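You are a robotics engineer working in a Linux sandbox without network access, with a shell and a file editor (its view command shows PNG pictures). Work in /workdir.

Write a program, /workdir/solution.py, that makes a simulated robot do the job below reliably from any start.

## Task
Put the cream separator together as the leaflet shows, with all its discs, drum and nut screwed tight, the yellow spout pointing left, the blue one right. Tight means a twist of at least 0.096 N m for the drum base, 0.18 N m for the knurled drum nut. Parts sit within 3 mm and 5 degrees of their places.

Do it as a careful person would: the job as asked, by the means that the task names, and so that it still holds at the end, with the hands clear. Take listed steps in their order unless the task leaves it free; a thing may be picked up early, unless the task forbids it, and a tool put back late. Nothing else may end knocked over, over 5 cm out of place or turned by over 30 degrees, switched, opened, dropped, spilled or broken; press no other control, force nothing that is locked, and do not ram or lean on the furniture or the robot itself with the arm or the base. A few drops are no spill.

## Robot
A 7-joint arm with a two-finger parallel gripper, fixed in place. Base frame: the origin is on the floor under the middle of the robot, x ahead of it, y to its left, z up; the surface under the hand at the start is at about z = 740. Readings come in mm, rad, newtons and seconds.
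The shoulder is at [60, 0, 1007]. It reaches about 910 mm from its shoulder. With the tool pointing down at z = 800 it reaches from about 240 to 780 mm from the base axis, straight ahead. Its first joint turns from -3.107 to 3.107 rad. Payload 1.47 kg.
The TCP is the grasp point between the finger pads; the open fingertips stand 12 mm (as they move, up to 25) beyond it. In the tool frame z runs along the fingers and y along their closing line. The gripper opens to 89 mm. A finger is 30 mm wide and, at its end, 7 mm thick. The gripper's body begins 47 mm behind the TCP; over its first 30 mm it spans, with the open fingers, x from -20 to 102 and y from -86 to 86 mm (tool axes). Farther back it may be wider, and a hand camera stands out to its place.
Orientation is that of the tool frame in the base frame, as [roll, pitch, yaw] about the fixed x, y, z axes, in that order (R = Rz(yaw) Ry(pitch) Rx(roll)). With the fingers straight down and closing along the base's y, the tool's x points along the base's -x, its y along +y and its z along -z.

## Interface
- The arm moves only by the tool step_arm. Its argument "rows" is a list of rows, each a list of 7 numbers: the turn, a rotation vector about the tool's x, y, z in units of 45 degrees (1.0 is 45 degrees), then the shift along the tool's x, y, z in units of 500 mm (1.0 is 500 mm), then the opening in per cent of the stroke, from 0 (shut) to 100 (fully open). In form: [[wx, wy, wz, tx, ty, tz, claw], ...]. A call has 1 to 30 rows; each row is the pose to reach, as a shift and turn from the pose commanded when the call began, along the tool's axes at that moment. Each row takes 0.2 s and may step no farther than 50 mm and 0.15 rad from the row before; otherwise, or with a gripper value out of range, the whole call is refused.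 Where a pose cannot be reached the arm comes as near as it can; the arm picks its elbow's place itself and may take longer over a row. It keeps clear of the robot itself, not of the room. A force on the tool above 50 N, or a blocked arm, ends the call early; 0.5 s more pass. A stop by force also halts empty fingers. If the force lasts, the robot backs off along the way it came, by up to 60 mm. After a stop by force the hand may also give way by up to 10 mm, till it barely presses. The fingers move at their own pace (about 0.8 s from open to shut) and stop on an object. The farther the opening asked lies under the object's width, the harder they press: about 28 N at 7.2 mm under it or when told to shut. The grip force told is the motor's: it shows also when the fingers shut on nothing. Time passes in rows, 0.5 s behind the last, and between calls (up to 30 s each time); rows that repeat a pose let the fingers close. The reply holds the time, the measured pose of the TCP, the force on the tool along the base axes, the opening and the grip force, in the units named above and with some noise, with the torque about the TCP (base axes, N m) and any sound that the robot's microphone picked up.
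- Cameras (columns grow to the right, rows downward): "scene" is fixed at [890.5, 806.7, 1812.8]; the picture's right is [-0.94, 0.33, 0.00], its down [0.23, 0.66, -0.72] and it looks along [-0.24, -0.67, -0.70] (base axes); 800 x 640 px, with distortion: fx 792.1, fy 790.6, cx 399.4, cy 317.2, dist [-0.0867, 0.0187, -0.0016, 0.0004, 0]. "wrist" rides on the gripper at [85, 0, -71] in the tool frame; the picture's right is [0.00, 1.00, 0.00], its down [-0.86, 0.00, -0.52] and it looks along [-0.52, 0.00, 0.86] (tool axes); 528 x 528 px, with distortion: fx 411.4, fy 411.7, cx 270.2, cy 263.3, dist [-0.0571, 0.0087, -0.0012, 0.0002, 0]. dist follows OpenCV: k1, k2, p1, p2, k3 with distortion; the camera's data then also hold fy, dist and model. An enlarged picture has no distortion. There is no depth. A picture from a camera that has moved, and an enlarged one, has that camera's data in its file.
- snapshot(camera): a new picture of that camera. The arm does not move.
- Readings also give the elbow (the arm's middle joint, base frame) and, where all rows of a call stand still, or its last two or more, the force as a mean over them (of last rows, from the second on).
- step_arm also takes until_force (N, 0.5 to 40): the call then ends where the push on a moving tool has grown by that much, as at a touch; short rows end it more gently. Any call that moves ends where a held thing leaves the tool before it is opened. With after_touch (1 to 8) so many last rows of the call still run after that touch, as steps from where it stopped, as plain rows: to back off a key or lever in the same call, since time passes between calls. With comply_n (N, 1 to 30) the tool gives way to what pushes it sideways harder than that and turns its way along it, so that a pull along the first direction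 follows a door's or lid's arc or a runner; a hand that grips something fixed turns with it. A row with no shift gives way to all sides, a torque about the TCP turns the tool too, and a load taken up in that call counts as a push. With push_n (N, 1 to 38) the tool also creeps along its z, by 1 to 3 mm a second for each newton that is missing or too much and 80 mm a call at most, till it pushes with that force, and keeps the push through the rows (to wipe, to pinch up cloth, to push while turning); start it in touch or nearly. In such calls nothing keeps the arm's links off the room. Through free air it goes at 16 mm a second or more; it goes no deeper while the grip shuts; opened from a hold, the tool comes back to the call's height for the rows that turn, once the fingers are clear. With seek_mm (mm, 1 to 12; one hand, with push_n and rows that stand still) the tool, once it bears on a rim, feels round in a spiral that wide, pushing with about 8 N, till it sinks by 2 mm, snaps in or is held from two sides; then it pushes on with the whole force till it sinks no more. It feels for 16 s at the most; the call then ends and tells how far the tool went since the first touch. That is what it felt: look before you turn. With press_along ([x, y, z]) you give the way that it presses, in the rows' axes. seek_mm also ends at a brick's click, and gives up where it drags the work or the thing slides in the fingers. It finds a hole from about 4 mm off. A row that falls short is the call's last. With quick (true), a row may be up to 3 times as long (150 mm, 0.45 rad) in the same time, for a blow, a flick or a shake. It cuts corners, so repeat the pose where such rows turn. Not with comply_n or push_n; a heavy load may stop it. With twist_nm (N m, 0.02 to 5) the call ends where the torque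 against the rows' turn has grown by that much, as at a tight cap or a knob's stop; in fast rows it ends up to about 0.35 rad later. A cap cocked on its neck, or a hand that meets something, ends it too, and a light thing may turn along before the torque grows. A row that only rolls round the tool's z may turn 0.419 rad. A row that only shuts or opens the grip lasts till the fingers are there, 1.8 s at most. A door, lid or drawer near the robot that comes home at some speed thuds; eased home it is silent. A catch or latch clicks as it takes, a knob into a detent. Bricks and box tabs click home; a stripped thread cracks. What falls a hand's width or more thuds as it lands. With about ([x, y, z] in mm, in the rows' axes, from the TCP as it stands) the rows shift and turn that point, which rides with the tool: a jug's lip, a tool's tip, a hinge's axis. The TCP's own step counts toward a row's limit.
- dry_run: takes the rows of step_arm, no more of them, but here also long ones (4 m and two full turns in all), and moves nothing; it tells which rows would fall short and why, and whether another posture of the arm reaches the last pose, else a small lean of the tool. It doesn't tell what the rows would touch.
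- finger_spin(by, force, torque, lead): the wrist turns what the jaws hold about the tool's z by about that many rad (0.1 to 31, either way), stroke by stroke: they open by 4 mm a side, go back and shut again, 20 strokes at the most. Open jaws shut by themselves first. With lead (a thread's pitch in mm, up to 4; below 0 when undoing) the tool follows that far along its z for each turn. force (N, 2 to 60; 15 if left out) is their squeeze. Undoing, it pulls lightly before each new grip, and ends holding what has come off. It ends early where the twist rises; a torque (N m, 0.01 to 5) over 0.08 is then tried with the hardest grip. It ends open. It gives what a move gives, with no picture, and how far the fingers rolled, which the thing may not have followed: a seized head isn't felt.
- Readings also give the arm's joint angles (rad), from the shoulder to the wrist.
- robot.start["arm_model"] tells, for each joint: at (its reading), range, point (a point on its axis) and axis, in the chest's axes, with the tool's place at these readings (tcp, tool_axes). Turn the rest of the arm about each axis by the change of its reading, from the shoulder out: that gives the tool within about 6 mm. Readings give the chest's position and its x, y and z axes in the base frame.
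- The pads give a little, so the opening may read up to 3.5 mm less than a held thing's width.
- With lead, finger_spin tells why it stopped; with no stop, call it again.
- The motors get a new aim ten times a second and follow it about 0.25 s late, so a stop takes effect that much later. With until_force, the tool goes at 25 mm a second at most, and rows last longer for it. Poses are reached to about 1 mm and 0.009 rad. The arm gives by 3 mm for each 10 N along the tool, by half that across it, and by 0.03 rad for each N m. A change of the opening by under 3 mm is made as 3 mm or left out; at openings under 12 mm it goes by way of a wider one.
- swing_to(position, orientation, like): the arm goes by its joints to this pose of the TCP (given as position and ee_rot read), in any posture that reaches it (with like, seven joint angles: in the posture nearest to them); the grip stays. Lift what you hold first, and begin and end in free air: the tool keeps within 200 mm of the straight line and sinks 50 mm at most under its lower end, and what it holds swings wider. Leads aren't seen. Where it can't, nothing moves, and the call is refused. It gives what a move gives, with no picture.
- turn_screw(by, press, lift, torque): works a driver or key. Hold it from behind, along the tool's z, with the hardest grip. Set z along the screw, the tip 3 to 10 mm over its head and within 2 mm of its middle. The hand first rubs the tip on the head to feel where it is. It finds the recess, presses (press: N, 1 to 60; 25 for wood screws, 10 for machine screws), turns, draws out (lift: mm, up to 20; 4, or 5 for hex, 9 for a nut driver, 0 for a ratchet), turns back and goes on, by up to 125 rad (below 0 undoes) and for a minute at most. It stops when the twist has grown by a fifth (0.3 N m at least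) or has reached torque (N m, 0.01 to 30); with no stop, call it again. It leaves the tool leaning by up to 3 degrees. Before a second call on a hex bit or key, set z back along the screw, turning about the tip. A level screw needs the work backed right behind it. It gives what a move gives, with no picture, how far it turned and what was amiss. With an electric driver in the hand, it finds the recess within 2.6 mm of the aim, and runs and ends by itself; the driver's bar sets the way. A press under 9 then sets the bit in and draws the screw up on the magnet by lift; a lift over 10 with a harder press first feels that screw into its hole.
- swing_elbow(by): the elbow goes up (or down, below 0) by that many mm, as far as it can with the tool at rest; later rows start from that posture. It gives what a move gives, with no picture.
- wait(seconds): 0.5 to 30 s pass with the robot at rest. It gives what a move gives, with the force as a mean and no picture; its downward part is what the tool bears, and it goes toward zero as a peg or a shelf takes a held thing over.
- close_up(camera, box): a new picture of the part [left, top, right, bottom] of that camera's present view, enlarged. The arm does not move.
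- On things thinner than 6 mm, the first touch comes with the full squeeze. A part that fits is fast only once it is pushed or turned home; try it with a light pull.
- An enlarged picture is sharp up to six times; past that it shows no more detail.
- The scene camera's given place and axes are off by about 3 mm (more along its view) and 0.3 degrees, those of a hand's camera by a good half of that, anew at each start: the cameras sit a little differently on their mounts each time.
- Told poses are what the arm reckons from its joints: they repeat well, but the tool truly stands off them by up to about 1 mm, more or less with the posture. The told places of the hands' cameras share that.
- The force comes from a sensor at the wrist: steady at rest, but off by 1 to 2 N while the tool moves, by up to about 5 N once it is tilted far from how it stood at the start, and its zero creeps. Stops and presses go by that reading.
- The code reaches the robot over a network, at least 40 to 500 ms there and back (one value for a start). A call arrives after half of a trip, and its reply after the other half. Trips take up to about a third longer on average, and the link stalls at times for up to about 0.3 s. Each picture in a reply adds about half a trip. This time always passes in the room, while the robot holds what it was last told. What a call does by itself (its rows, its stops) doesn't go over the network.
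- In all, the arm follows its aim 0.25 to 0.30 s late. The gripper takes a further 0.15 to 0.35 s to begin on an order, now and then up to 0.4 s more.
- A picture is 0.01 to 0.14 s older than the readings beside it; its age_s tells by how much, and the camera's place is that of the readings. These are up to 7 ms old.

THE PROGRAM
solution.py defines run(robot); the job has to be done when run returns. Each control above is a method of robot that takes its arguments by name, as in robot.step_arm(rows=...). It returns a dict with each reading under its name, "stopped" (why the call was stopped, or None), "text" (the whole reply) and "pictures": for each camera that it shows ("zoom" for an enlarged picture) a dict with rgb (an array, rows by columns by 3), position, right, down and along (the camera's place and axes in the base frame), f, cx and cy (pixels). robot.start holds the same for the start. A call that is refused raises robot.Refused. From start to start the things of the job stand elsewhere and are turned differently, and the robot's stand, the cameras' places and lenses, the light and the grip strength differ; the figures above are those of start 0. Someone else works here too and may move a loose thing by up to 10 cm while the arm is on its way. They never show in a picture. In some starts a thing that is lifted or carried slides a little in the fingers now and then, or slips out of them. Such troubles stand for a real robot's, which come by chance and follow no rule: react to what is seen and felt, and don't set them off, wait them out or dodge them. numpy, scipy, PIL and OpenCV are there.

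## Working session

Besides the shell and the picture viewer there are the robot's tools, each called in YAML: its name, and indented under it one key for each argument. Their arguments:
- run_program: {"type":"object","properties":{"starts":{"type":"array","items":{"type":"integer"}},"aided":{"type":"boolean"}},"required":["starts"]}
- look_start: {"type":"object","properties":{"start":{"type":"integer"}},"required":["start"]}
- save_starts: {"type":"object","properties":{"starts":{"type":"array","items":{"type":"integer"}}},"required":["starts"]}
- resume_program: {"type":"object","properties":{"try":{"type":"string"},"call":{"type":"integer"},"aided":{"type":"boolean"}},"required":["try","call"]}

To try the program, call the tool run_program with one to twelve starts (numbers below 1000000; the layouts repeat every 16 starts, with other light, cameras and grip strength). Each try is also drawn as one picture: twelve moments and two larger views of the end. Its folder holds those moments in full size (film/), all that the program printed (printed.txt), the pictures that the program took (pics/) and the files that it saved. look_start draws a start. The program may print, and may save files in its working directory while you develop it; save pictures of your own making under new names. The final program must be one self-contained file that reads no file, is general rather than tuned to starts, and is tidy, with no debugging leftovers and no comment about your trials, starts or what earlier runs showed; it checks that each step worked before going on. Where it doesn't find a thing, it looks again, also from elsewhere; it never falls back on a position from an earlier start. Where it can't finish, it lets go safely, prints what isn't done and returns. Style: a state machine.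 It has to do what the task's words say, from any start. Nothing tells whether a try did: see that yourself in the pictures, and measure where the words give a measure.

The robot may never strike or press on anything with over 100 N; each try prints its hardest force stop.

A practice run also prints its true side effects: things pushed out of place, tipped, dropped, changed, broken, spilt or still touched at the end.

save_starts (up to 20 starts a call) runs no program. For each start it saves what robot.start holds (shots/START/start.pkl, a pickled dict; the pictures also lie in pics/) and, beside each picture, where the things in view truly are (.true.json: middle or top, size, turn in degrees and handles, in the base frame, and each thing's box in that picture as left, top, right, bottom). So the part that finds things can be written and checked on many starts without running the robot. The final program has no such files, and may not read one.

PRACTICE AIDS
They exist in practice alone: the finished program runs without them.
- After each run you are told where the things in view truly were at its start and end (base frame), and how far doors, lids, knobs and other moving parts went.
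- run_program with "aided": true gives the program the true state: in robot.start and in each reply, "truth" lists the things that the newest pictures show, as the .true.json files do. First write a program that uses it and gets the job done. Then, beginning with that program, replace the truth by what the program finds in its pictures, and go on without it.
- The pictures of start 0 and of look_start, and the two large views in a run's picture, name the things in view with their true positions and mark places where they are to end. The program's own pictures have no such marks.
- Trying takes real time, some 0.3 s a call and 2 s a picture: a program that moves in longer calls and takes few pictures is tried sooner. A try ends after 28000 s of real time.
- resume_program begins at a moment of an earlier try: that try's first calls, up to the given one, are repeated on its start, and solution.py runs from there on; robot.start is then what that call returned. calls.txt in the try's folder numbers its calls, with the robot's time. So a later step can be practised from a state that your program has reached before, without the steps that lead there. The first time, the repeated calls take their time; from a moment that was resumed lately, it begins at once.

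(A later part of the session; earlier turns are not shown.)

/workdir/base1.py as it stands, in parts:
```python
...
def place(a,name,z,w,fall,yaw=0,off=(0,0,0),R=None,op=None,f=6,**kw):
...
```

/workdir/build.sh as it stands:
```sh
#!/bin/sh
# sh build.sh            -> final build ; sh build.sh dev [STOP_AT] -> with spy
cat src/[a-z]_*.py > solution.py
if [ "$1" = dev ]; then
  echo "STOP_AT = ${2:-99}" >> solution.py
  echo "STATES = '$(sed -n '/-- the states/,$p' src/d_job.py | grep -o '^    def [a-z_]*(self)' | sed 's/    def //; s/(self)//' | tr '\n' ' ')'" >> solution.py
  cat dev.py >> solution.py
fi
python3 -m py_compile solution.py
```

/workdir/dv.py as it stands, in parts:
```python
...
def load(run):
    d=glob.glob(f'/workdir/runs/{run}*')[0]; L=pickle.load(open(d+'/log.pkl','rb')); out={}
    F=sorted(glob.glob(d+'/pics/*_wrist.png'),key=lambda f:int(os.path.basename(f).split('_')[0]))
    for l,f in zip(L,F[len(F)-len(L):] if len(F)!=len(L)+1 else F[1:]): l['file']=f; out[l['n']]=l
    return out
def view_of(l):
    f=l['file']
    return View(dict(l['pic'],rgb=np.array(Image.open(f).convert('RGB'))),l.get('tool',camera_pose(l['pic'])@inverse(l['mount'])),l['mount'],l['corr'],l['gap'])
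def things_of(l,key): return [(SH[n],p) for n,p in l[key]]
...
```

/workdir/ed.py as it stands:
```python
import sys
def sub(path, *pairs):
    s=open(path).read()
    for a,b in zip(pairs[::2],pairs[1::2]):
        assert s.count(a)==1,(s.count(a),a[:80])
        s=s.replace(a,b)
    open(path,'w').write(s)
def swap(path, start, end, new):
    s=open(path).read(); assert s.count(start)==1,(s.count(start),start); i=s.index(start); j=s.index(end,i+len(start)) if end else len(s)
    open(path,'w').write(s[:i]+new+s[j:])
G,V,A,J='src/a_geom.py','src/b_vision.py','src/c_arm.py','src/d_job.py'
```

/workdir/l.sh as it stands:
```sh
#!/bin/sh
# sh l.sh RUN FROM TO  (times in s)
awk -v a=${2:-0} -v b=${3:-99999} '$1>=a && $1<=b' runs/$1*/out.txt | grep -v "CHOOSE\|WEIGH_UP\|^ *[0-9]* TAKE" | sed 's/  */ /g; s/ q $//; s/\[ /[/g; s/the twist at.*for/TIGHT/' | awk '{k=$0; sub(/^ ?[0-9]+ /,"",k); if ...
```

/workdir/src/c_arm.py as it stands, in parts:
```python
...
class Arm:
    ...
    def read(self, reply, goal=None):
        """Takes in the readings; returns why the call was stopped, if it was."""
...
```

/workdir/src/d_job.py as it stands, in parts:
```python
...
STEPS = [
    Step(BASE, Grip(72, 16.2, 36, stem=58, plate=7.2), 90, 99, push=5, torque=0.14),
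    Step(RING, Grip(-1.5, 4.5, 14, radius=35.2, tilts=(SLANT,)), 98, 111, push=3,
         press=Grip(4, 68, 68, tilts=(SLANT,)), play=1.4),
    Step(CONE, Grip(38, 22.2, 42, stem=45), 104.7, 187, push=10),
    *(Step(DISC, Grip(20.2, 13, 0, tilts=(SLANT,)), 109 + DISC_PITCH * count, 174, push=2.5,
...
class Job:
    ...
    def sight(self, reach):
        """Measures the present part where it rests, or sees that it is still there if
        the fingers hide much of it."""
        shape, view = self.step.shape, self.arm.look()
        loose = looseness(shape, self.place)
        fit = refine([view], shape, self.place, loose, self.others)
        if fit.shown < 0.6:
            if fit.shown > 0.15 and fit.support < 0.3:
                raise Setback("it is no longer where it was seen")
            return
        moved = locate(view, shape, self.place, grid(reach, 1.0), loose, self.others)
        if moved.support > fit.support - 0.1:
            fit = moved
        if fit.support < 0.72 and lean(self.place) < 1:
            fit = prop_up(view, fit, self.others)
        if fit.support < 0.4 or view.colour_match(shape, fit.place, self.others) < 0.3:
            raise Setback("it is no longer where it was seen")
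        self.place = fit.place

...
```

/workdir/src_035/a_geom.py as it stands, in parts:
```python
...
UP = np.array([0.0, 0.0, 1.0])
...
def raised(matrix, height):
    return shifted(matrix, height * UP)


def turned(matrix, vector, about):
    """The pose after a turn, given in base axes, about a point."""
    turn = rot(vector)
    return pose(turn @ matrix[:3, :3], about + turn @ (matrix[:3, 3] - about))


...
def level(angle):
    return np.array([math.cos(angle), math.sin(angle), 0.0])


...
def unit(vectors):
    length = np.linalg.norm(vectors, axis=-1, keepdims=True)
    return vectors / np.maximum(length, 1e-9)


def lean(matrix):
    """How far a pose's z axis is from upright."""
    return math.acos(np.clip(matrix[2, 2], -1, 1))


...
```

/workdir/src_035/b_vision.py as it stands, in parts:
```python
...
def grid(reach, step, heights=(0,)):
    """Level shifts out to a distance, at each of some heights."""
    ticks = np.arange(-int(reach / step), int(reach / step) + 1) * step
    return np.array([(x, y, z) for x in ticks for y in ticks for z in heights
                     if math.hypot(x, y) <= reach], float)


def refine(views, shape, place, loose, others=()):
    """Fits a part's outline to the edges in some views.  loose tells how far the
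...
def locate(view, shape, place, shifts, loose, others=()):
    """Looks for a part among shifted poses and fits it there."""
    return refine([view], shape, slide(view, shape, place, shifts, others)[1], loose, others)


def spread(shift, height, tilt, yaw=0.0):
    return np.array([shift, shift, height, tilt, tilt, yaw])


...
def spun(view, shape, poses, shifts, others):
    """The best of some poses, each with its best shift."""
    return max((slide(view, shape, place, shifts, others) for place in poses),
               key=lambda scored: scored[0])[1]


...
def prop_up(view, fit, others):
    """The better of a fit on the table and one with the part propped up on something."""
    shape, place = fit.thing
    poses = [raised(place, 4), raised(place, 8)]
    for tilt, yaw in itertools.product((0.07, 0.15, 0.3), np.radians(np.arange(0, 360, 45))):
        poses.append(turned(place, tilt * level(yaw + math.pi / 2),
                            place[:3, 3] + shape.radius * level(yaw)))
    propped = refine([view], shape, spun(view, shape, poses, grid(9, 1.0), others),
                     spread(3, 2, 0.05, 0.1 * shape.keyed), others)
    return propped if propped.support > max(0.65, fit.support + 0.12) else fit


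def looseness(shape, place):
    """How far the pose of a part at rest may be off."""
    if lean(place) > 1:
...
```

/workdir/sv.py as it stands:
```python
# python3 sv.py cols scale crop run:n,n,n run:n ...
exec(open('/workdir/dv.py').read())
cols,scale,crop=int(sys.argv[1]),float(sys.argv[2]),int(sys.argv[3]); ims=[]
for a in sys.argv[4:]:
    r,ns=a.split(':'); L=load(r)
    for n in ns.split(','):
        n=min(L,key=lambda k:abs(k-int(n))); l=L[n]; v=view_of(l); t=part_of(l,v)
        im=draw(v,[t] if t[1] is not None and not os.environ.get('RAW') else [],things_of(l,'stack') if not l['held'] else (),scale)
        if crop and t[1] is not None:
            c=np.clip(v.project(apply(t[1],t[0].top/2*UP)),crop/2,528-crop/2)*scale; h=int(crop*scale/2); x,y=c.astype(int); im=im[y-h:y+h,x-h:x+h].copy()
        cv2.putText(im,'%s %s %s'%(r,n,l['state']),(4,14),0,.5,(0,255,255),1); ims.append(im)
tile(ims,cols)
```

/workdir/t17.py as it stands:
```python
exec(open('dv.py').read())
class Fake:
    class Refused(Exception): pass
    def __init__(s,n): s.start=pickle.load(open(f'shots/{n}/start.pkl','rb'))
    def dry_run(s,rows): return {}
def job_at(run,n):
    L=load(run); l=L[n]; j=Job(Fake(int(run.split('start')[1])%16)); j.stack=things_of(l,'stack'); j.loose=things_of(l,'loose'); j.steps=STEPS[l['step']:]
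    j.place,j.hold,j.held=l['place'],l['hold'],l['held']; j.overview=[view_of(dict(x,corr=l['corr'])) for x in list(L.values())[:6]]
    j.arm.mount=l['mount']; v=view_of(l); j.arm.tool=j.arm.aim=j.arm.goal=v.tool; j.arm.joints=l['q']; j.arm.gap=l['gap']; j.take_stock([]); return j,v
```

```bash
cd /workdir; sh l.sh 037_start72 85 330 110; for s in 2 6 13; do echo == $s; grep "plan\|NO PLACE\|SET_DOWN\|!!\|TIGHT\|twist\|CHECK\|OUT OF" runs/037_start$s/out.txt | cut -c1-100; done
```

```text
 85 calib rim 850.8 [-1.5 1.3 4. ] [2.7 -0.7 0.5] housing [547.7 90.2 739.5] yaw 0.1
 85 stock 19 of 19
 85 COUNT_PARTS drum base #59
 85 APPROACH drum base #59
 85 plan r 497 swivel -1.07 tilt 0.60
 122 fit #64 base s0.81 v1.00 d[-1.4 -1.7 1.2] lean 102.0 rot 0.8 
 122 fit #64 base s0.81 v1.00 d[-1.4 -1.8 1.2] lean 102.0 rot 0.8 
 127 fit #68 base s0.73 v0.96 d[-0.2 0.3 -1.4] lean 101.3 rot 0.7 
 132 lower free z 36.0 F [0.6 -0.3 -1.4]
 133 fit #72 base s0.78 v0.91 d[0.1 0.1 1.3] lean 101.7 rot 0.5 
 135 grip (0.0,) 15.2
 138 fit #76 base s0.73 v0.77 d[0.1 -0.2 0.5] lean 101.7 rot 1.2 
 138 SET_DOWN drum base #76
 138 NO PLACE
 140 fit #78 base s0.74 v0.77 d[-0. 0. 0.4] lean 101.9 rot 0.4 
 143 lower TOUCH z 36.9 F [0.3 -0.4 -1.1]
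 145 grip (36,) 36.1
 147 SEARCH drum base #81
 156 stock 19 of 19
 156 APPROACH drum base #89
 156 plan r 494 swivel 2.12 tilt -0.79
 172 fit #94 base s0.37 v1.00 d[-1.3 0.8 0.5] lean 108.5 rot 1.9 
 172 fit #94 base s0.45 v0.97 d[10.5 -6.8 -1. ] lean 107.2 rot 1.1 
 172 plan r 501 swivel 2.13 tilt -0.79
 178 fit #99 base s0.24 v0.91 d[1.1 -1.1 -0.8] lean 107.6 rot 0.4 
 178 fit #99 base s0.32 v0.88 d[-1.1 -3.6 -1.5] lean 106.5 rot 0.7 
 178 !! Setback it is no longer where it was seen
 178 RECOVER drum base #99 q [1. 0.1 -0.4 2.4 -1.5 0.6 -0.5]
 180 grip (36,) 35.7
 182 SEARCH drum base #101
 193 stock 19 of 19
 193 APPROACH drum base #109
 193 plan r 494 swivel 2.07 tilt -0.79
 208 fit #114 base s0.43 v1.00 d[-0.9 -0.7 0.8] lean 106.8 rot 1.1 
 208 fit #114 base s0.43 v1.00 d[-1.3 -3.1 -0.3] lean 105.5 rot 1.0 
 213 fit #118 base s0.33 v0.93 d[0.3 -0.2 -1. ] lean 104.2 rot 1.5 
 213 fit #118 base s0.33 v0.95 d[1.2 -0.3 -0.8] lean 104.7 rot 0.9 
 213 !! Setback it is no longer where it was seen
 213 RECOVER drum base #118 q [0.9 0.1 -0.3 2.4 -1.4 0.7 -0.5]
 214 grip (36,) 35.7
 216 SEARCH drum base #120
 227 stock 19 of 19
 227 APPROACH drum base #128
 227 plan r 495 swivel 2.07 tilt -0.79
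 242 fit #133 base s0.40 v1.00 d[-0.3 -0.8 0.5] lean 107.8 rot 1.3 
 242 fit #133 base s0.51 v1.00 d[6.4 -5. -1.3] lean 105.4 rot 1.3 
 242 plan r 499 swivel 2.09 tilt -0.80
 249 fit #138 base s0.28 v0.95 d[-0.2 -0.4 -0.1] lean 105.5 rot 0.5 
 249 fit #138 base s0.42 v0.91 d[-3.2 -1.4 -0.6] lean 103.8 rot 1.8 
 254 lower free z 36.8 F [0.7 0. -1.5]
 255 fit #142 base s0.44 v0.93 d[-1.5 1.2 -0.4] lean 102.9 rot 0.9 
 255 fit #142 base s0.41 v0.94 d[-0.6 1.1 -0.4] lean 103.1 rot 0.7 
 257 grip (0.0,) 15.2
 260 fit #146 base s0.41 v0.81 d[-0.8 0.3 -0.1] lean 104.0 rot 0.4 
 260 fit #146 base s0.75 v0.79 d[-4.7 2.3 1.7] lean 103.4 rot 4.6 
 260 SET_DOWN drum base #146
 270 fit #150 base s0.83 v0.79 d[0.1 -0.1 -0.1] lean 108.8 rot 0.1 
 274 lower TOUCH z 37.9 F [0.2 -0.3 -2.2]
 275 grip (36,) 36.1
 277 SEARCH drum base #153
 286 stock 19 of 19
 286 APPROACH drum base #161
 286 plan r 659 swivel 1.44 tilt -0.60
 299 fit #166 base s0.72 v1.00 d[-0.7 -1.3 0.9] lean 108.4 rot 1.2 
 299 fit #166 base s0.77 v1.00 d[-0.1 -2. 0.5] lean 108.0 rot 0.4 
 303 fit #170 base s0.75 v0.99 d[0.1 -0.1 0.3] lean 107.9 rot 0.3 
 309 lower free z 37.7 F [-0.3 -0.3 -0.8]
 310 fit #174 base s0.80 v0.44 d[0.2 -0.4 0.1] lean 108.2 rot 0.3 
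 312 grip (0.0,) 16.0
 316 fit #178 base s0.89 v0.14 d[0.3 -0.5 0. ] lean 108.0 rot 0.5 
 316 SET_DOWN drum base #178
 327 fit #183 base s0.96 v0.14 d[0.3 0.2 -0.1] lean 0.5 rot 0.2 
== 2
   87    plan r 361 swivel 1.16 tilt 0.60
  141 SET_DOWN drum base #78 q 
  141    NO PLACE
  159    plan r 363 swivel -2.03 tilt -0.40
  191 SET_DOWN drum base #108 q 
  225    plan r 356 swivel -0.05 tilt -0.00
  349    spin [599.0, 39.5, 927.7] 0.367 the twist at the wrist rose to the torque asked for 25.1
  353 CHECK drum base #160 q 
== 6
   82    plan r 418 swivel -1.11 tilt 0.79
  134 SET_DOWN drum base #78 q 
  134    NO PLACE
  157    plan r 418 swivel 1.84 tilt -0.60
  185 SET_DOWN drum base #111 q 
  210    plan r 531 swivel -0.01 tilt 0.00
  328    spin [498.0, -9.8, 927.1] 0.175 the twist at the wrist rose to the torque asked for 25.2
  332 CHECK drum base #158 q 
== 13
   82    plan r 314 swivel 0.07 tilt -0.21
  135 SET_DOWN drum base #75 q 
  135    NO PLACE
  153    plan r 314 swivel 0.09 tilt -0.21
  181 SET_DOWN drum base #105 q 
  210    plan r 531 swivel 0.24 tilt 0.00
  331    spin [498.3, -10.3, 927.0] 0.175 the twist at the wrist rose to the torque asked for 25.2
  334 CHECK drum base #153 q 
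```

```bash
cd /workdir && rm -f v/a.png; python3 sv.py 3 1 0 037_start72:64,89,94,99,138,146; ls v/a.png
```

```text
v/a.png
```

View /workdir/v/a.png

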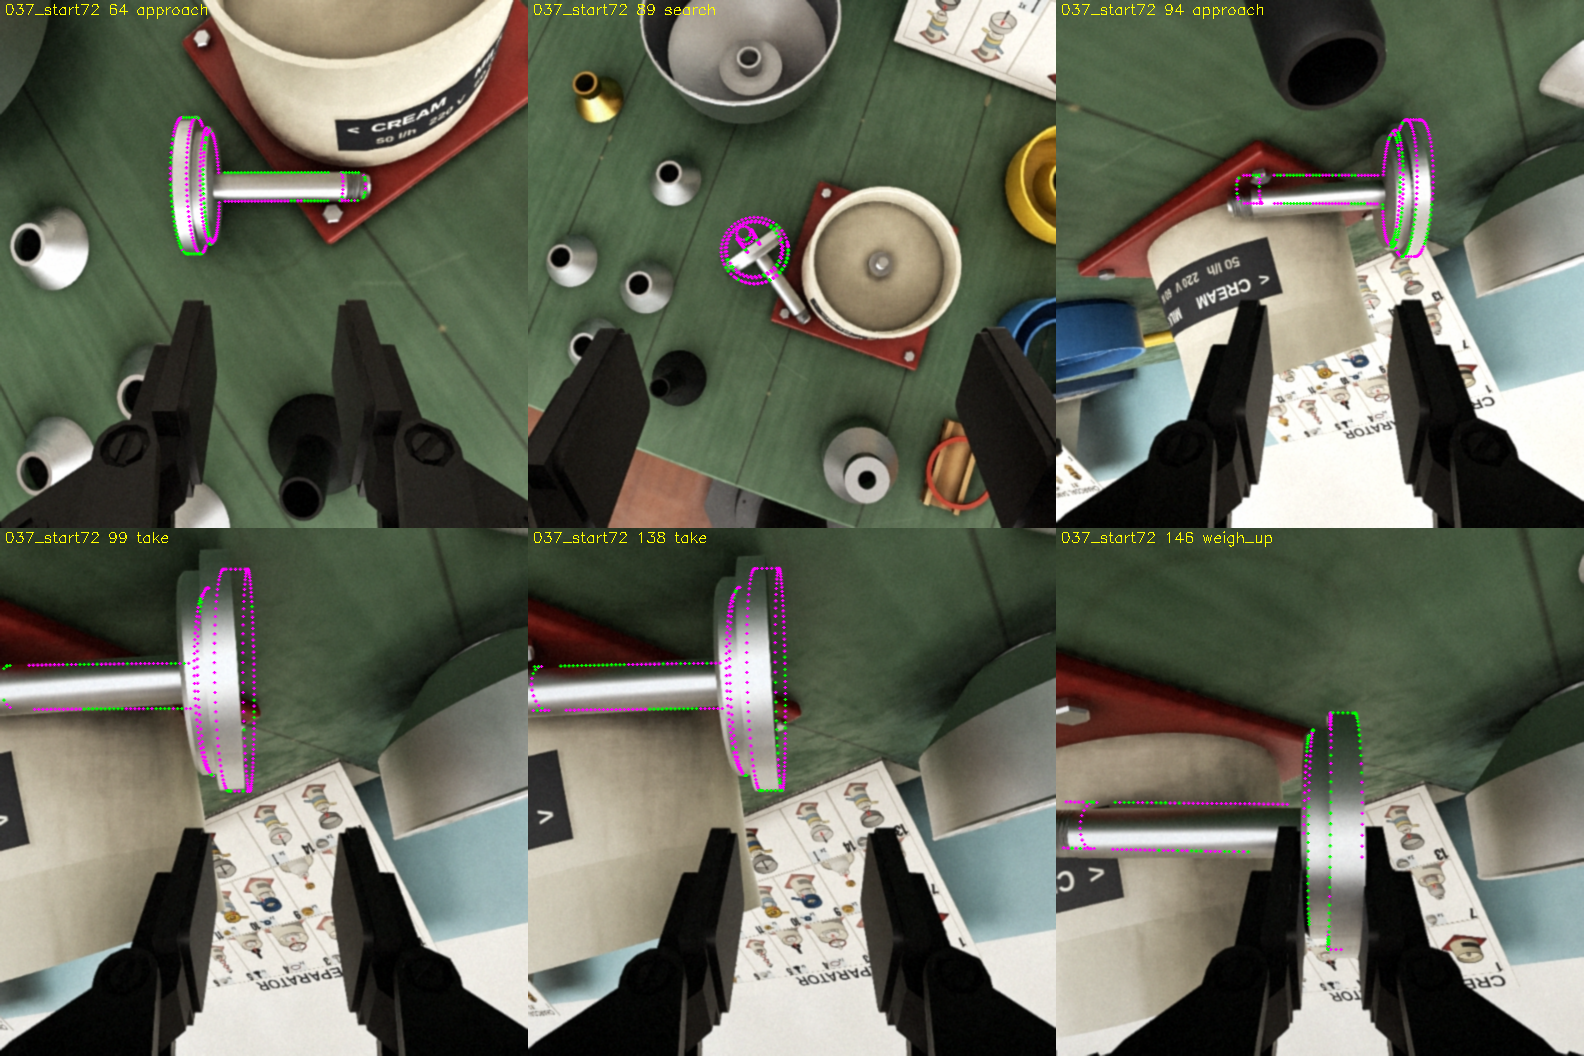

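```bash
cd /workdir && python3 - <<'EOF'
from ed import *
sub(V, '''    shape, place = fit.thing
    poses = [raised(place, 4), raised(place, 8)]
    for tilt, yaw in itertools.product((0.07, 0.15, 0.3), np.radians(np.arange(0, 360, 45))):
        poses.append(turned(place, tilt * level(yaw + math.pi / 2),
                            place[:3, 3] + shape.radius * level(yaw)))
    propped = refine([view], shape, spun(view, shape, poses, grid(9, 1.0), others),
                     spread(3, 2, 0.05, 0.1 * shape.keyed), others)
''', '''    shape, place = fit.thing
    if lean(place) > 1:
        across, loose = unit(np.cross(place[:3, 2], UP)), looseness(shape, place)
        poses = [turned(place, tilt * across + yaw * UP, place[:3, 3])
                 for tilt, yaw in itertools.product((0.04, 0.08, 0.12, 0.16), (-0.06, 0, 0.06))]
    else:
        poses, loose = [raised(place, 4), raised(place, 8)], spread(3, 2, 0.05, 0.1 * shape.keyed)
        for tilt, yaw in itertools.product((0.07, 0.15, 0.3), np.radians(np.arange(0, 360, 45))):
            poses.append(turned(place, tilt * level(yaw + math.pi / 2),
                                place[:3, 3] + shape.radius * level(yaw)))
    propped = refine([view], shape, spun(view, shape, poses, grid(12, 1.0), others), loose, others)
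''')
sub(J, '''        if fit.support < 0.72 and lean(self.place) < 1:
''', '''        if fit.support < 0.72:
''')
EOF
cat > t56.py <<'EOF'
exec(open('t17.py').read())
import re
for run in sys.argv[1:]:
  L=load(run)
  for n,l in L.items():
    if l['state'] not in('approach','take') or lean(l['place'])<1: continue
    v=view_of(l); oth=things_of(l,'stack')+things_of(l,'loose'); sh=STEPS[l['step']].shape; p=l['place']; loose=looseness(sh,p)
    fit=refine([v],sh,p,loose,oth)
    if fit.shown<0.6: continue
    mv=locate(v,sh,p,grid(14 if l['state']=='approach' else 4,1.0),loose,oth)
    if mv.support>fit.support-0.1: fit=mv
    if fit.support>=0.72: continue
    pr=prop_up(v,fit,oth)
    print(run,n,'s%.2f lean %.1f'%(fit.support,math.degrees(lean(fit.place))),fit.place[:3,3],'->',('s%.2f lean %.1f %s'%(pr.support,math.degrees(lean(pr.place)),pr.place[:3,3])) if pr is not fit else 'same')
EOF
python3 t56.py 037_start72 036_start72 031_start56 031_start48 031_start50 031_start51 031_start54 031_start57 031_start58 032_start60 032_start61 032_start62 032_start63
```

```text
037_start72 94 s0.45 lean 107.2 [544.76 215.56 777.1 ] -> s0.75 lean 101.9 [533.57 217.19 777.18]
037_start72 99 s0.32 lean 106.5 [543.64 211.94 775.6 ] -> s0.81 lean 101.5 [533.16 217.   777.51]
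037_start72 114 s0.43 lean 105.5 [532.98 216.95 777.58] -> s0.74 lean 101.9 [533.2  216.68 776.96]
037_start72 118 s0.33 lean 104.7 [534.22 216.69 776.82] -> s0.83 lean 101.7 [533.02 217.29 777.65]
037_start72 133 s0.51 lean 105.4 [541.08 215.69 777.  ] -> s0.76 lean 101.8 [533.33 216.8  776.93]
037_start72 138 s0.42 lean 103.8 [537.85 214.27 776.41] -> s0.84 lean 101.4 [533.03 216.93 777.62]
037_start72 142 s0.41 lean 103.1 [537.28 215.37 776.03] -> same
036_start72 96 s0.63 lean 107.8 [577.17 433.5  776.46] -> same
036_start72 100 s0.67 lean 108.1 [577.2  433.93 777.15] -> same
031_start48 66 s0.71 lean 107.9 [415.28 -68.75 776.93] -> same
031_start48 70 s0.64 lean 109.0 [415.37 -68.52 778.86] -> same
031_start48 74 s0.70 lean 108.3 [415.14 -68.53 777.5 ] -> same
031_start50 63 s0.60 lean 108.1 [381.09 226.82 776.77] -> same
031_start50 67 s0.61 lean 108.5 [381.3  226.52 776.96] -> same
031_start50 71 s0.64 lean 108.6 [381.25 226.01 777.47] -> same
031_start51 123 s0.71 lean 108.1 [473.71 384.71 777.32] -> same
031_start51 127 s0.71 lean 108.7 [473.82 384.73 778.18] -> same
031_start54 63 s0.63 lean 108.0 [500.38 112.37 777.79] -> same
031_start54 67 s0.50 lean 108.4 [501.11 111.78 778.99] -> same
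031_start54 71 s0.69 lean 108.2 [500.99 111.81 777.57] -> same
032_start61 70 s0.71 lean 107.7 [309.29  36.11 776.44] -> same
032_start62 67 s0.70 lean 107.7 [347.93   5.69 777.05] -> same
```

```bash
cd /workdir && sh build.sh && rm -rf src_038 && cp -r src src_038 && awk 'length>100' solution.py | wc -l; df -h /workdir /tmp | cat; free -g | cat
```

```text
0
Filesystem      Size  Used Avail Use% Mounted on
/dev/vda        252G  6.7G   75G   9% /
/dev/vda        252G  6.7G   75G   9% /
               total        used        free      shared  buff/cache   available
Mem:               3           0           3           0           0           3
Swap:              0           0           0
```

run_program:
  starts: [83,84,85,86,87,88,89,90,91,92,93,94]

```text
start 83: the program ran to its end; ended at 1577 s after 772 calls; force stops 0; side effects: none; picture: runs/038_start83/film.png
truly, at the start (base frame, mm): rubber ring middle [390.0, -117.0, 752.0], turned -90.0 degrees; disc cone middle [380.0, 132.0, 773.0], turned 163.0 degrees; separator disc middle [333.0, 317.0, 752.0], turned 163.0 degrees; separator disc middle [332.0, 402.0, 752.0], turned 91.0 degrees; separator disc middle [376.0, 507.0, 752.0], turned 18.0 degrees; separator disc middle [499.0, 167.0, 752.0], turned -121.0 degrees; separator disc middle [435.0, 306.0, 752.0], turned 37.0 degrees; separator disc middle [500.0, 500.0, 752.0], turned 17.0 degrees; separator disc middle [553.0, 267.0, 752.0], turned -97.0 degrees; brass disc middle [540.0, 384.0, 758.0], turned -93.0 degrees; drum cover middle [688.0, 80.0, 778.0], turned 163.0 degrees; milk spout middle [536.0, -246.0, 764.0], turned -87.0 degrees; cream spout middle [707.0, -234.0, 760.0], turned -92.0 degrees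; float chamber middle [440.0, -473.0, 767.0], turned -163.0 degrees; float middle [357.0, -299.0, 754.0], turned -100.0 degrees; separator bowl middle [753.0, 320.0, 791.0], turned 43.0 degrees
truly, at the end (base frame, mm): milk spout middle [547.0, 0.0, 869.0], turned -90.0 degrees; cream spout middle [547.0, 80.0, 907.0], turned 90.0 degrees; float chamber middle [548.0, 40.0, 948.0], turned -118.0 degrees; separator bowl middle [548.0, 40.0, 1019.0], turned 41.0 degrees; milk tap middle [548.0, 40.0, 1036.0], turned -60.0 degrees
The separator is put together.

start 84: the program ran to its end; ended at 1528 s after 723 calls; force stops 0; side effects: none; picture: runs/038_start84/film.png
truly, at the start (base frame, mm): rubber ring middle [398.0, -85.0, 748.0], turned -107.0 degrees; disc cone middle [460.0, 228.0, 773.0], turned -121.0 degrees; separator disc middle [341.0, 343.0, 752.0], turned -87.0 degrees; separator disc middle [375.0, 485.0, 752.0], turned 67.0 degrees; separator disc middle [339.0, 630.0, 752.0], turned 55.0 degrees; separator disc middle [468.0, 349.0, 752.0], turned -99.0 degrees; separator disc middle [506.0, 444.0, 752.0], turned 41.0 degrees; separator disc middle [560.0, 593.0, 752.0], turned 117.0 degrees; separator disc middle [596.0, 320.0, 752.0], turned -102.0 degrees; brass disc middle [617.0, 495.0, 758.0], turned 80.0 degrees; drum cover middle [368.0, 72.0, 778.0], turned -42.0 degrees; milk spout middle [547.0, -159.0, 764.0], turned -90.0 degrees; cream spout middle [717.0, -184.0, 760.0], turned 102.0 degrees; float chamber middle [421.0, -389.0, 767.0], turned 145.0 degrees; float middle [332.0, -230.0, 754.0], turned -88.0 degrees; separator bowl middle [713.0, 146.0, 791.0], turned -97.0 degrees
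truly, at the end (base frame, mm): milk spout middle [549.0, 50.0, 869.0], turned -90.0 degrees; cream spout middle [549.0, 130.0, 907.0], turned 90.0 degrees; float chamber middle [549.0, 90.0, 948.0], turned -155.0 degrees; separator bowl middle [549.0, 90.0, 1019.0], turned -99.0 degrees; milk tap middle [550.0, 90.0, 1036.0], turned -45.0 degrees
drum nut: the controller broke the call off; the robot may have moved
drum nut: it does not sit in its place
The separator is put together.

start 85: the program ran to its end; ended at 1574 s after 712 calls; force stops 0; side effects: none; picture: runs/038_start85/film.png
truly, at the start (base frame, mm): rubber ring middle [298.0, -161.0, 748.0], turned -104.0 degrees; disc cone middle [339.0, -1.0, 773.0], turned 112.0 degrees; separator disc middle [286.0, 237.0, 752.0], turned -96.0 degrees; separator disc middle [286.0, 365.0, 752.0], turned 80.0 degrees; separator disc middle [353.0, 508.0, 752.0], turned 173.0 degrees; separator disc middle [429.0, 278.0, 752.0], turned -115.0 degrees; separator disc middle [386.0, 379.0, 752.0], turned -131.0 degrees; separator disc middle [520.0, 472.0, 752.0], turned -125.0 degrees; separator disc middle [542.0, 251.0, 752.0], turned 123.0 degrees; brass disc middle [533.0, 361.0, 758.0], turned -104.0 degrees; drum cover middle [501.0, 142.0, 778.0], turned -92.0 degrees; milk spout middle [483.0, -239.0, 764.0], turned -79.0 degrees; cream spout middle [650.0, -235.0, 760.0], turned -89.0 degrees; float chamber middle [419.0, -453.0, 767.0], turned -179.0 degrees; float middle [298.0, -374.0, 754.0], turned 174.0 degrees; separator bowl middle [746.0, 253.0, 791.0], turned 65.0 degrees
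truly, at the end (base frame, mm): milk spout middle [498.0, -51.0, 869.0], turned -90.0 degrees; cream spout middle [498.0, 30.0, 907.0], turned 90.0 degrees; float chamber middle [498.0, -10.0, 948.0], turned -134.0 degrees; separator bowl middle [498.0, -10.0, 1019.0], turned 34.0 degrees; milk tap middle [498.0, -10.0, 1036.0], turned -45.0 degrees
The separator is put together.

start 86: the program ran to its end; ended at 1648 s after 764 calls; force stops 0; side effects: none; picture: runs/038_start86/film.png
truly, at the start (base frame, mm): rubber ring middle [341.0, -168.0, 752.0], turned -91.0 degrees; disc cone middle [283.0, 39.0, 773.0], turned -101.0 degrees; separator disc middle [314.0, 157.0, 752.0], turned -51.0 degrees; separator disc middle [303.0, 288.0, 752.0], turned -11.0 degrees; separator disc middle [306.0, 389.0, 752.0], turned -80.0 degrees; separator disc middle [418.0, 257.0, 752.0], turned -82.0 degrees; separator disc middle [417.0, 351.0, 752.0], turned 26.0 degrees; separator disc middle [467.0, 464.0, 752.0], turned -122.0 degrees; separator disc middle [596.0, 131.0, 752.0], turned -116.0 degrees; brass disc middle [553.0, 357.0, 758.0], turned 28.0 degrees; drum cover middle [326.0, -71.0, 778.0], turned -84.0 degrees; milk spout middle [473.0, -223.0, 764.0], turned -95.0 degrees; cream spout middle [653.0, -319.0, 760.0], turned -94.0 degrees; float chamber middle [425.0, -459.0, 767.0], turned -154.0 degrees; float middle [265.0, -427.0, 754.0], turned 150.0 degrees; separator bowl middle [794.0, 174.0, 791.0], turned -144.0 degrees
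truly, at the end (base frame, mm): milk spout middle [498.0, -51.0, 869.0], turned -90.0 degrees; cream spout middle [497.0, 30.0, 907.0], turned 90.0 degrees; float chamber middle [497.0, -11.0, 948.0], turned -109.0 degrees; separator bowl middle [498.0, -11.0, 1019.0], turned -176.0 degrees; milk tap middle [498.0, -10.0, 1036.0], turned -45.0 degrees
steel disc: it does not sit in its place
The separator is put together.

start 87: the program ran to its end; ended at 1507 s after 732 calls; force stops 0; side effects: none; picture: runs/038_start87/film.png
truly, at the start (base frame, mm): rubber ring middle [370.0, -116.0, 752.0], turned -92.0 degrees; disc cone middle [378.0, 90.0, 773.0], turned -90.0 degrees; separator disc middle [343.0, 268.0, 752.0], turned -88.0 degrees; separator disc middle [325.0, 370.0, 752.0], turned 23.0 degrees; separator disc middle [349.0, 502.0, 752.0], turned -95.0 degrees; separator disc middle [455.0, 284.0, 752.0], turned -87.0 degrees; separator disc middle [442.0, 414.0, 752.0], turned 165.0 degrees; separator disc middle [605.0, 580.0, 752.0], turned 34.0 degrees; separator disc middle [563.0, 182.0, 752.0], turned -163.0 degrees; brass disc middle [557.0, 403.0, 758.0], turned 167.0 degrees; drum cover middle [353.0, -5.0, 778.0], turned 153.0 degrees; milk spout middle [529.0, -179.0, 764.0], turned -108.0 degrees; cream spout middle [729.0, -121.0, 760.0], turned 101.0 degrees; float chamber middle [361.0, -508.0, 767.0], turned 86.0 degrees; float middle [393.0, -351.0, 754.0], turned -86.0 degrees; separator bowl middle [762.0, 289.0, 791.0], turned 73.0 degrees
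truly, at the end (base frame, mm): milk spout middle [548.0, 0.0, 869.0], turned -90.0 degrees; cream spout middle [548.0, 80.0, 907.0], turned 90.0 degrees; float chamber middle [549.0, 40.0, 948.0], turned 145.0 degrees; separator bowl middle [549.0, 40.0, 1019.0], turned 73.0 degrees; milk tap middle [549.0, 39.0, 1036.0], turned -60.0 degrees
steel disc: it does not sit in its place
The separator is put together.

start 88: the program ran to its end; ended at 1569 s after 769 calls; force stops 0; side effects: none; picture: runs/038_start88/film.png
truly, at the start (base frame, mm): rubber ring middle [376.0, -73.0, 752.0], turned -92.0 degrees; disc cone middle [369.0, 250.0, 773.0], turned 3.0 degrees; separator disc middle [370.0, 356.0, 752.0], turned -90.0 degrees; separator disc middle [346.0, 486.0, 752.0], turned -128.0 degrees; separator disc middle [344.0, 634.0, 752.0], turned -126.0 degrees; separator disc middle [452.0, 323.0, 752.0], turned -82.0 degrees; separator disc middle [451.0, 419.0, 752.0], turned -95.0 degrees; separator disc middle [478.0, 577.0, 752.0], turned 27.0 degrees; separator disc middle [581.0, 337.0, 752.0], turned -71.0 degrees; brass disc middle [648.0, 467.0, 758.0], turned 56.0 degrees; drum cover middle [357.0, 38.0, 778.0], turned -27.0 degrees; milk spout middle [524.0, -173.0, 764.0], turned -89.0 degrees; cream spout middle [709.0, -137.0, 760.0], turned -104.0 degrees; float chamber middle [423.0, -422.0, 767.0], turned 167.0 degrees; float middle [400.0, -242.0, 754.0], turned -177.0 degrees; separator bowl middle [742.0, 299.0, 791.0], turned -92.0 degrees
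truly, at the end (base frame, mm): milk spout middle [548.0, 49.0, 869.0], turned -90.0 degrees; cream spout middle [548.0, 130.0, 907.0], turned 90.0 degrees; float chamber middle [549.0, 90.0, 948.0], turned -133.0 degrees; separator bowl middle [548.0, 90.0, 1019.0], turned -121.0 degrees; milk tap middle [549.0, 90.0, 1036.0], turned -45.0 degrees
The separator is put together.

start 89: the program ran to its end; ended at 1472 s after 763 calls; force stops 0; side effects: none; picture: runs/038_start89/film.png
truly, at the start (base frame, mm): rubber ring middle [349.0, -159.0, 748.0], turned -101.0 degrees; disc cone middle [624.0, 106.0, 773.0], turned -84.0 degrees; separator disc middle [411.0, 243.0, 752.0], turned -90.0 degrees; separator disc middle [347.0, 335.0, 752.0], turned -84.0 degrees; separator disc middle [348.0, 458.0, 752.0], turned 45.0 degrees; separator disc middle [530.0, 246.0, 752.0], turned -174.0 degrees; separator disc middle [460.0, 334.0, 752.0], turned -100.0 degrees; separator disc middle [516.0, 430.0, 752.0], turned -170.0 degrees; separator disc middle [622.0, 210.0, 752.0], turned -9.0 degrees; brass disc middle [637.0, 333.0, 758.0], turned 97.0 degrees; drum cover middle [387.0, -48.0, 778.0], turned 64.0 degrees; milk spout middle [537.0, -282.0, 764.0], turned -87.0 degrees; cream spout middle [709.0, -265.0, 760.0], turned -96.0 degrees; float chamber middle [444.0, -513.0, 767.0], turned 49.0 degrees; float middle [411.0, -364.0, 754.0], turned 66.0 degrees; separator bowl middle [845.0, 210.0, 791.0], turned 92.0 degrees
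truly, at the end (base frame, mm): milk spout middle [548.0, -50.0, 869.0], turned -90.0 degrees; cream spout middle [548.0, 30.0, 907.0], turned 90.0 degrees; float chamber middle [548.0, -10.0, 948.0], turned 109.0 degrees; separator bowl middle [548.0, -9.0, 1019.0], turned 137.0 degrees; milk tap middle [549.0, -9.0, 1036.0], turned -57.0 degrees
steel disc: it is no longer where it was seen
The separator is put together.

start 90: the program did not end by itself; ended at 87 s after 59 calls; force stops 0; side effects: none; picture: runs/038_start90/film.png
truly, at the start (base frame, mm): rubber ring middle [341.0, -223.0, 752.0], turned -85.0 degrees; disc cone middle [505.0, 113.0, 773.0], turned 88.0 degrees; separator disc middle [371.0, 115.0, 752.0], turned -98.0 degrees; separator disc middle [312.0, 249.0, 752.0], turned 63.0 degrees; separator disc middle [357.0, 381.0, 752.0], turned -90.0 degrees; separator disc middle [408.0, 198.0, 752.0], turned -90.0 degrees; separator disc middle [505.0, 326.0, 752.0], turned 166.0 degrees; separator disc middle [321.0, 493.0, 752.0], turned 73.0 degrees; separator disc middle [501.0, 213.0, 752.0], turned -4.0 degrees; brass disc middle [601.0, 324.0, 758.0], turned 135.0 degrees; drum cover middle [303.0, -117.0, 778.0], turned -84.0 degrees; milk spout middle [477.0, -322.0, 764.0], turned -90.0 degrees; cream spout middle [676.0, -167.0, 760.0], turned 88.0 degrees; float chamber middle [420.0, -610.0, 767.0], turned -12.0 degrees; float middle [321.0, -407.0, 754.0], turned -89.0 degrees; separator bowl middle [665.0, 74.0, 791.0], turned -95.0 degrees
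truly, at the end (base frame, mm): rubber ring middle [341.0, -223.0, 752.0], turned -85.0 degrees; disc cone middle [505.0, 113.0, 773.0], turned 88.0 degrees; separator disc middle [371.0, 115.0, 752.0], turned -98.0 degrees; separator disc middle [312.0, 249.0, 752.0], turned 63.0 degrees; separator disc middle [357.0, 381.0, 752.0], turned -90.0 degrees; separator disc middle [408.0, 198.0, 752.0], turned -90.0 degrees; separator disc middle [321.0, 493.0, 752.0], turned 73.0 degrees; brass disc middle [601.0, 324.0, 758.0], turned 135.0 degrees; drum cover middle [303.0, -117.0, 778.0], turned -84.0 degrees; milk spout middle [477.0, -322.0, 764.0], turned -90.0 degrees; cream spout middle [676.0, -167.0, 760.0], turned 88.0 degrees; float chamber middle [420.0, -610.0, 767.0], turned -12.0 degrees; float middle [321.0, -407.0, 754.0], turned -89.0 degrees; separator bowl middle [665.0, 74.0, 791.0], turned -95.0 degrees; milk tap middle [548.0, -505.0, 805.0], turned -90.0 degrees; drum base middle [343.0, 12.0, 763.0], turned 51.0 degrees

start 91: the program ran to its end; ended at 1448 s after 713 calls; force stops 0; side effects: none; picture: runs/038_start91/film.png
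truly, at the start (base frame, mm): rubber ring middle [357.0, -45.0, 742.0], turned -121.0 degrees; disc cone middle [449.0, 153.0, 773.0], turned -70.0 degrees; separator disc middle [343.0, 275.0, 752.0], turned -71.0 degrees; separator disc middle [358.0, 392.0, 752.0], turned 22.0 degrees; separator disc middle [432.0, 593.0, 752.0], turned -24.0 degrees; separator disc middle [544.0, 175.0, 752.0], turned -100.0 degrees; separator disc middle [459.0, 278.0, 752.0], turned -95.0 degrees; separator disc middle [465.0, 395.0, 752.0], turned -2.0 degrees; separator disc middle [546.0, 264.0, 752.0], turned -100.0 degrees; brass disc middle [575.0, 436.0, 758.0], turned -40.0 degrees; drum cover middle [674.0, 94.0, 778.0], turned 77.0 degrees; milk spout middle [526.0, -206.0, 764.0], turned -99.0 degrees; cream spout middle [699.0, -192.0, 760.0], turned -95.0 degrees; float chamber middle [402.0, -458.0, 767.0], turned 72.0 degrees; float middle [351.0, 67.0, 754.0], turned -151.0 degrees; separator bowl middle [776.0, 349.0, 791.0], turned 138.0 degrees
truly, at the end (base frame, mm): milk spout middle [548.0, -1.0, 869.0], turned -90.0 degrees; cream spout middle [548.0, 80.0, 907.0], turned 90.0 degrees; float chamber middle [549.0, 40.0, 948.0], turned 132.0 degrees; separator bowl middle [548.0, 40.0, 1019.0], turned 153.0 degrees; milk tap middle [548.0, 40.0, 1036.0], turned -60.0 degrees
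steel disc: it is no longer where it was seen
The separator is put together.

start 92: the program ran to its end; ended at 1696 s after 762 calls; force stops 0; side effects: none; picture: runs/038_start92/film.png
truly, at the start (base frame, mm): rubber ring middle [315.0, -162.0, 752.0], turned -90.0 degrees; disc cone middle [426.0, 135.0, 773.0], turned -51.0 degrees; separator disc middle [294.0, 253.0, 752.0], turned 137.0 degrees; separator disc middle [294.0, 404.0, 752.0], turned 145.0 degrees; separator disc middle [366.0, 575.0, 752.0], turned 106.0 degrees; separator disc middle [394.0, 250.0, 752.0], turned 13.0 degrees; separator disc middle [397.0, 380.0, 752.0], turned 1.0 degrees; separator disc middle [486.0, 506.0, 752.0], turned 7.0 degrees; separator disc middle [492.0, 227.0, 752.0], turned -95.0 degrees; brass disc middle [512.0, 339.0, 758.0], turned 0.0 degrees; drum cover middle [369.0, -46.0, 778.0], turned 24.0 degrees; milk spout middle [498.0, -297.0, 764.0], turned -91.0 degrees; cream spout middle [669.0, -281.0, 760.0], turned -91.0 degrees; float chamber middle [385.0, -512.0, 767.0], turned -69.0 degrees; float middle [335.0, -318.0, 754.0], turned -91.0 degrees; separator bowl middle [705.0, 311.0, 791.0], turned -58.0 degrees
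truly, at the end (base frame, mm): milk spout middle [498.0, -51.0, 869.0], turned -90.0 degrees; cream spout middle [498.0, 30.0, 907.0], turned 90.0 degrees; float chamber middle [498.0, -10.0, 948.0], turned -9.0 degrees; separator bowl middle [498.0, -10.0, 1019.0], turned -87.0 degrees; milk tap middle [498.0, -10.0, 1036.0], turned -45.0 degrees
yellow spout: it is no longer where it was seen
The separator is put together.

start 93: the program ran to its end; ended at 1628 s after 800 calls; force stops 0; side effects: none; picture: runs/038_start93/film.png
truly, at the start (base frame, mm): rubber ring middle [292.0, -167.0, 747.0], turned -95.0 degrees; disc cone middle [528.0, 115.0, 773.0], turned -76.0 degrees; separator disc middle [312.0, 161.0, 752.0], turned -30.0 degrees; separator disc middle [319.0, 349.0, 752.0], turned -173.0 degrees; separator disc middle [300.0, 487.0, 752.0], turned 43.0 degrees; separator disc middle [415.0, 237.0, 752.0], turned -61.0 degrees; separator disc middle [490.0, 366.0, 752.0], turned -1.0 degrees; separator disc middle [474.0, 454.0, 752.0], turned -105.0 degrees; separator disc middle [606.0, 281.0, 752.0], turned -9.0 degrees; brass disc middle [582.0, 431.0, 758.0], turned -128.0 degrees; drum cover middle [291.0, -63.0, 778.0], turned -90.0 degrees; milk spout middle [504.0, -255.0, 764.0], turned 75.0 degrees; cream spout middle [685.0, -188.0, 760.0], turned -90.0 degrees; float chamber middle [431.0, -477.0, 767.0], turned 99.0 degrees; float middle [280.0, -473.0, 754.0], turned -70.0 degrees; separator bowl middle [791.0, 266.0, 791.0], turned -163.0 degrees
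truly, at the end (base frame, mm): milk spout middle [498.0, -50.0, 869.0], turned -90.0 degrees; cream spout middle [498.0, 30.0, 907.0], turned 90.0 degrees; float chamber middle [498.0, -10.0, 948.0], turned 144.0 degrees; separator bowl middle [498.0, -11.0, 1019.0], turned -147.0 degrees; milk tap middle [498.0, -10.0, 1036.0], turned -45.0 degrees
disc cone: stopped in row 9: the held thing left the tool; the commanded pose is now the measured one
disc cone: it is not in the fingers
drum cover: stopped in row 6: the held thing left the tool; the commanded pose is now the measured one
drum cover: it is not in the fingers
The separator is put together.

start 94: the program ran to its end; ended at 1712 s after 761 calls; force stops 0; side effects: none; picture: runs/038_start94/film.png
truly, at the start (base frame, mm): rubber ring middle [358.0, -213.0, 751.0], turned -87.0 degrees; disc cone middle [375.0, -315.0, 773.0], turned -43.0 degrees; separator disc middle [349.0, 122.0, 752.0], turned -62.0 degrees; separator disc middle [346.0, 265.0, 752.0], turned 71.0 degrees; separator disc middle [332.0, 401.0, 752.0], turned 79.0 degrees; separator disc middle [563.0, 87.0, 752.0], turned -123.0 degrees; separator disc middle [452.0, 307.0, 752.0], turned -80.0 degrees; separator disc middle [518.0, 450.0, 752.0], turned -116.0 degrees; separator disc middle [459.0, 143.0, 752.0], turned -175.0 degrees; brass disc middle [554.0, 320.0, 758.0], turned -66.0 degrees; drum cover middle [414.0, -114.0, 778.0], turned -89.0 degrees; milk spout middle [537.0, -345.0, 764.0], turned -90.0 degrees; cream spout middle [717.0, -249.0, 760.0], turned 100.0 degrees; float chamber middle [346.0, -536.0, 767.0], turned -135.0 degrees; float middle [495.0, -526.0, 754.0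], turned 128.0 degrees; separator bowl middle [845.0, 190.0, 791.0], turned -108.0 degrees
truly, at the end (base frame, mm): milk spout middle [548.0, -101.0, 869.0], turned -90.0 degrees; cream spout middle [548.0, -20.0, 907.0], turned 90.0 degrees; float chamber middle [548.0, -60.0, 948.0], turned -76.0 degrees; separator bowl middle [549.0, -60.0, 1019.0], turned -168.0 degrees; milk tap middle [549.0, -60.0, 1036.0], turned -60.0 degrees
steel disc: it does not sit in its place
The separator is put together.
```

```bash
cd /workdir; ls -la --time-style=full-iso runs/038_start90 runs/038_start90/pics | head -50; cat runs/038_start90/printed.txt; tail -8 runs/038_start90/calls.txt; grep -n "finger_spin" -A1 runs/038_start84/calls.txt | head -40
```

```text
runs/038_start90:
total 1400
drwxr-xr-x   4 agent agent    4096 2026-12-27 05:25:06.222547678 +0000 .
drwxr-xr-x 143 agent agent    4096 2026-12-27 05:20:55.918537121 +0000 ..
-rw-r--r--   1 agent agent    1040 1970-01-01 00:00:00.000000000 +0000 calls.txt
drwxr-xr-x   2 agent agent    4096 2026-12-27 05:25:06.042547671 +0000 film
-rw-r--r--   1 agent agent 1318495 1970-01-01 00:00:00.000000000 +0000 film.png
drwxr-xr-x   2 agent agent    4096 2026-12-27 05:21:53.588136019 +0000 pics
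-rw-r--r--   1 agent agent       0 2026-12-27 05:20:17.724985042 +0000 printed.txt
-rw-r--r--   1 agent agent   92623 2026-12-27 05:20:17.124700713 +0000 solution.py

runs/038_start90/pics:
total 5880
drwxr-xr-x 2 agent agent   4096 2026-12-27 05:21:53.588136019 +0000 .
drwxr-xr-x 4 agent agent   4096 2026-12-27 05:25:06.222547678 +0000 ..
-rw-r--r-- 1 agent agent    274 1970-01-01 00:00:00.000000000 +0000 000_scene.json
-rw-r--r-- 1 agent agent 712377 1970-01-01 00:00:00.000000000 +0000 000_scene.png
-rw-r--r-- 1 agent agent    271 1970-01-01 00:00:00.000000000 +0000 000_wrist.json
-rw-r--r-- 1 agent agent 369867 1970-01-01 00:00:00.000000000 +0000 000_wrist.png
-rw-r--r-- 1 agent agent    278 1970-01-01 00:00:00.000000000 +0000 006_wrist.json
-rw-r--r-- 1 agent agent 349032 1970-01-01 00:00:00.000000000 +0000 006_wrist.png
-rw-r--r-- 1 agent agent    278 1970-01-01 00:00:00.000000000 +0000 011_wrist.json
-rw-r--r-- 1 agent agent 363527 1970-01-01 00:00:00.000000000 +0000 011_wrist.png
-rw-r--r-- 1 agent agent    277 1970-01-01 00:00:00.000000000 +0000 015_wrist.json
-rw-r--r-- 1 agent agent 383332 1970-01-01 00:00:00.000000000 +0000 015_wrist.png
-rw-r--r-- 1 agent agent    279 1970-01-01 00:00:00.000000000 +0000 020_wrist.json
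-rw-r--r-- 1 agent agent 389280 1970-01-01 00:00:00.000000000 +0000 020_wrist.png
-rw-r--r-- 1 agent agent    280 1970-01-01 00:00:00.000000000 +0000 025_wrist.json
-rw-r--r-- 1 agent agent 396152 1970-01-01 00:00:00.000000000 +0000 025_wrist.png
-rw-r--r-- 1 agent agent    279 1970-01-01 00:00:00.000000000 +0000 030_wrist.json
-rw-r--r-- 1 agent agent 360793 1970-01-01 00:00:00.000000000 +0000 030_wrist.png
-rw-r--r-- 1 agent agent    276 1970-01-01 00:00:00.000000000 +0000 036_wrist.json
-rw-r--r-- 1 agent agent 382924 1970-01-01 00:00:00.000000000 +0000 036_wrist.png
-rw-r--r-- 1 agent agent    278 1970-01-01 00:00:00.000000000 +0000 041_wrist.json
-rw-r--r-- 1 agent agent 367654 1970-01-01 00:00:00.000000000 +0000 041_wrist.png
-rw-r--r-- 1 agent agent    280 1970-01-01 00:00:00.000000000 +0000 046_wrist.json
-rw-r--r-- 1 agent agent 372728 1970-01-01 00:00:00.000000000 +0000 046_wrist.png
-rw-r--r-- 1 agent agent    279 1970-01-01 00:00:00.000000000 +0000 051_wrist.json
-rw-r--r-- 1 agent agent 363733 1970-01-01 00:00:00.000000000 +0000 051_wrist.png
-rw-r--r-- 1 agent agent    277 1970-01-01 00:00:00.000000000 +0000 056_wrist.json
-rw-r--r-- 1 agent agent 371120 1970-01-01 00:00:00.000000000 +0000 056_wrist.png
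-rw-r--r-- 1 agent agent    277 1970-01-01 00:00:00.000000000 +0000 060_wrist.json
-rw-r--r-- 1 agent agent 365902 1970-01-01 00:00:00.000000000 +0000 060_wrist.png
-rw-r--r-- 1 agent agent    276 1970-01-01 00:00:00.000000000 +0000 065_wrist.json
-rw-r--r-- 1 agent agent 373089 1970-01-01 00:00:00.000000000 +0000 065_wrist.png
52 73.2 s step_arm
53 74.4 s wait
54 74.6 s snapshot
55 75.1 s dry_run
56 81.2 s step_arm
57 82.7 s step_arm
58 84.9 s step_arm
59 86.8 s step_arm
88:88 204.6 s finger_spin
89-89 207.5 s step_arm
90:90 228.2 s finger_spin
91-91 231.5 s step_arm
--
517:517 1144.6 s finger_spin
518-518 1146.9 s step_arm
519:519 1174.2 s finger_spin
520-520 1175.8 s step_arm
```

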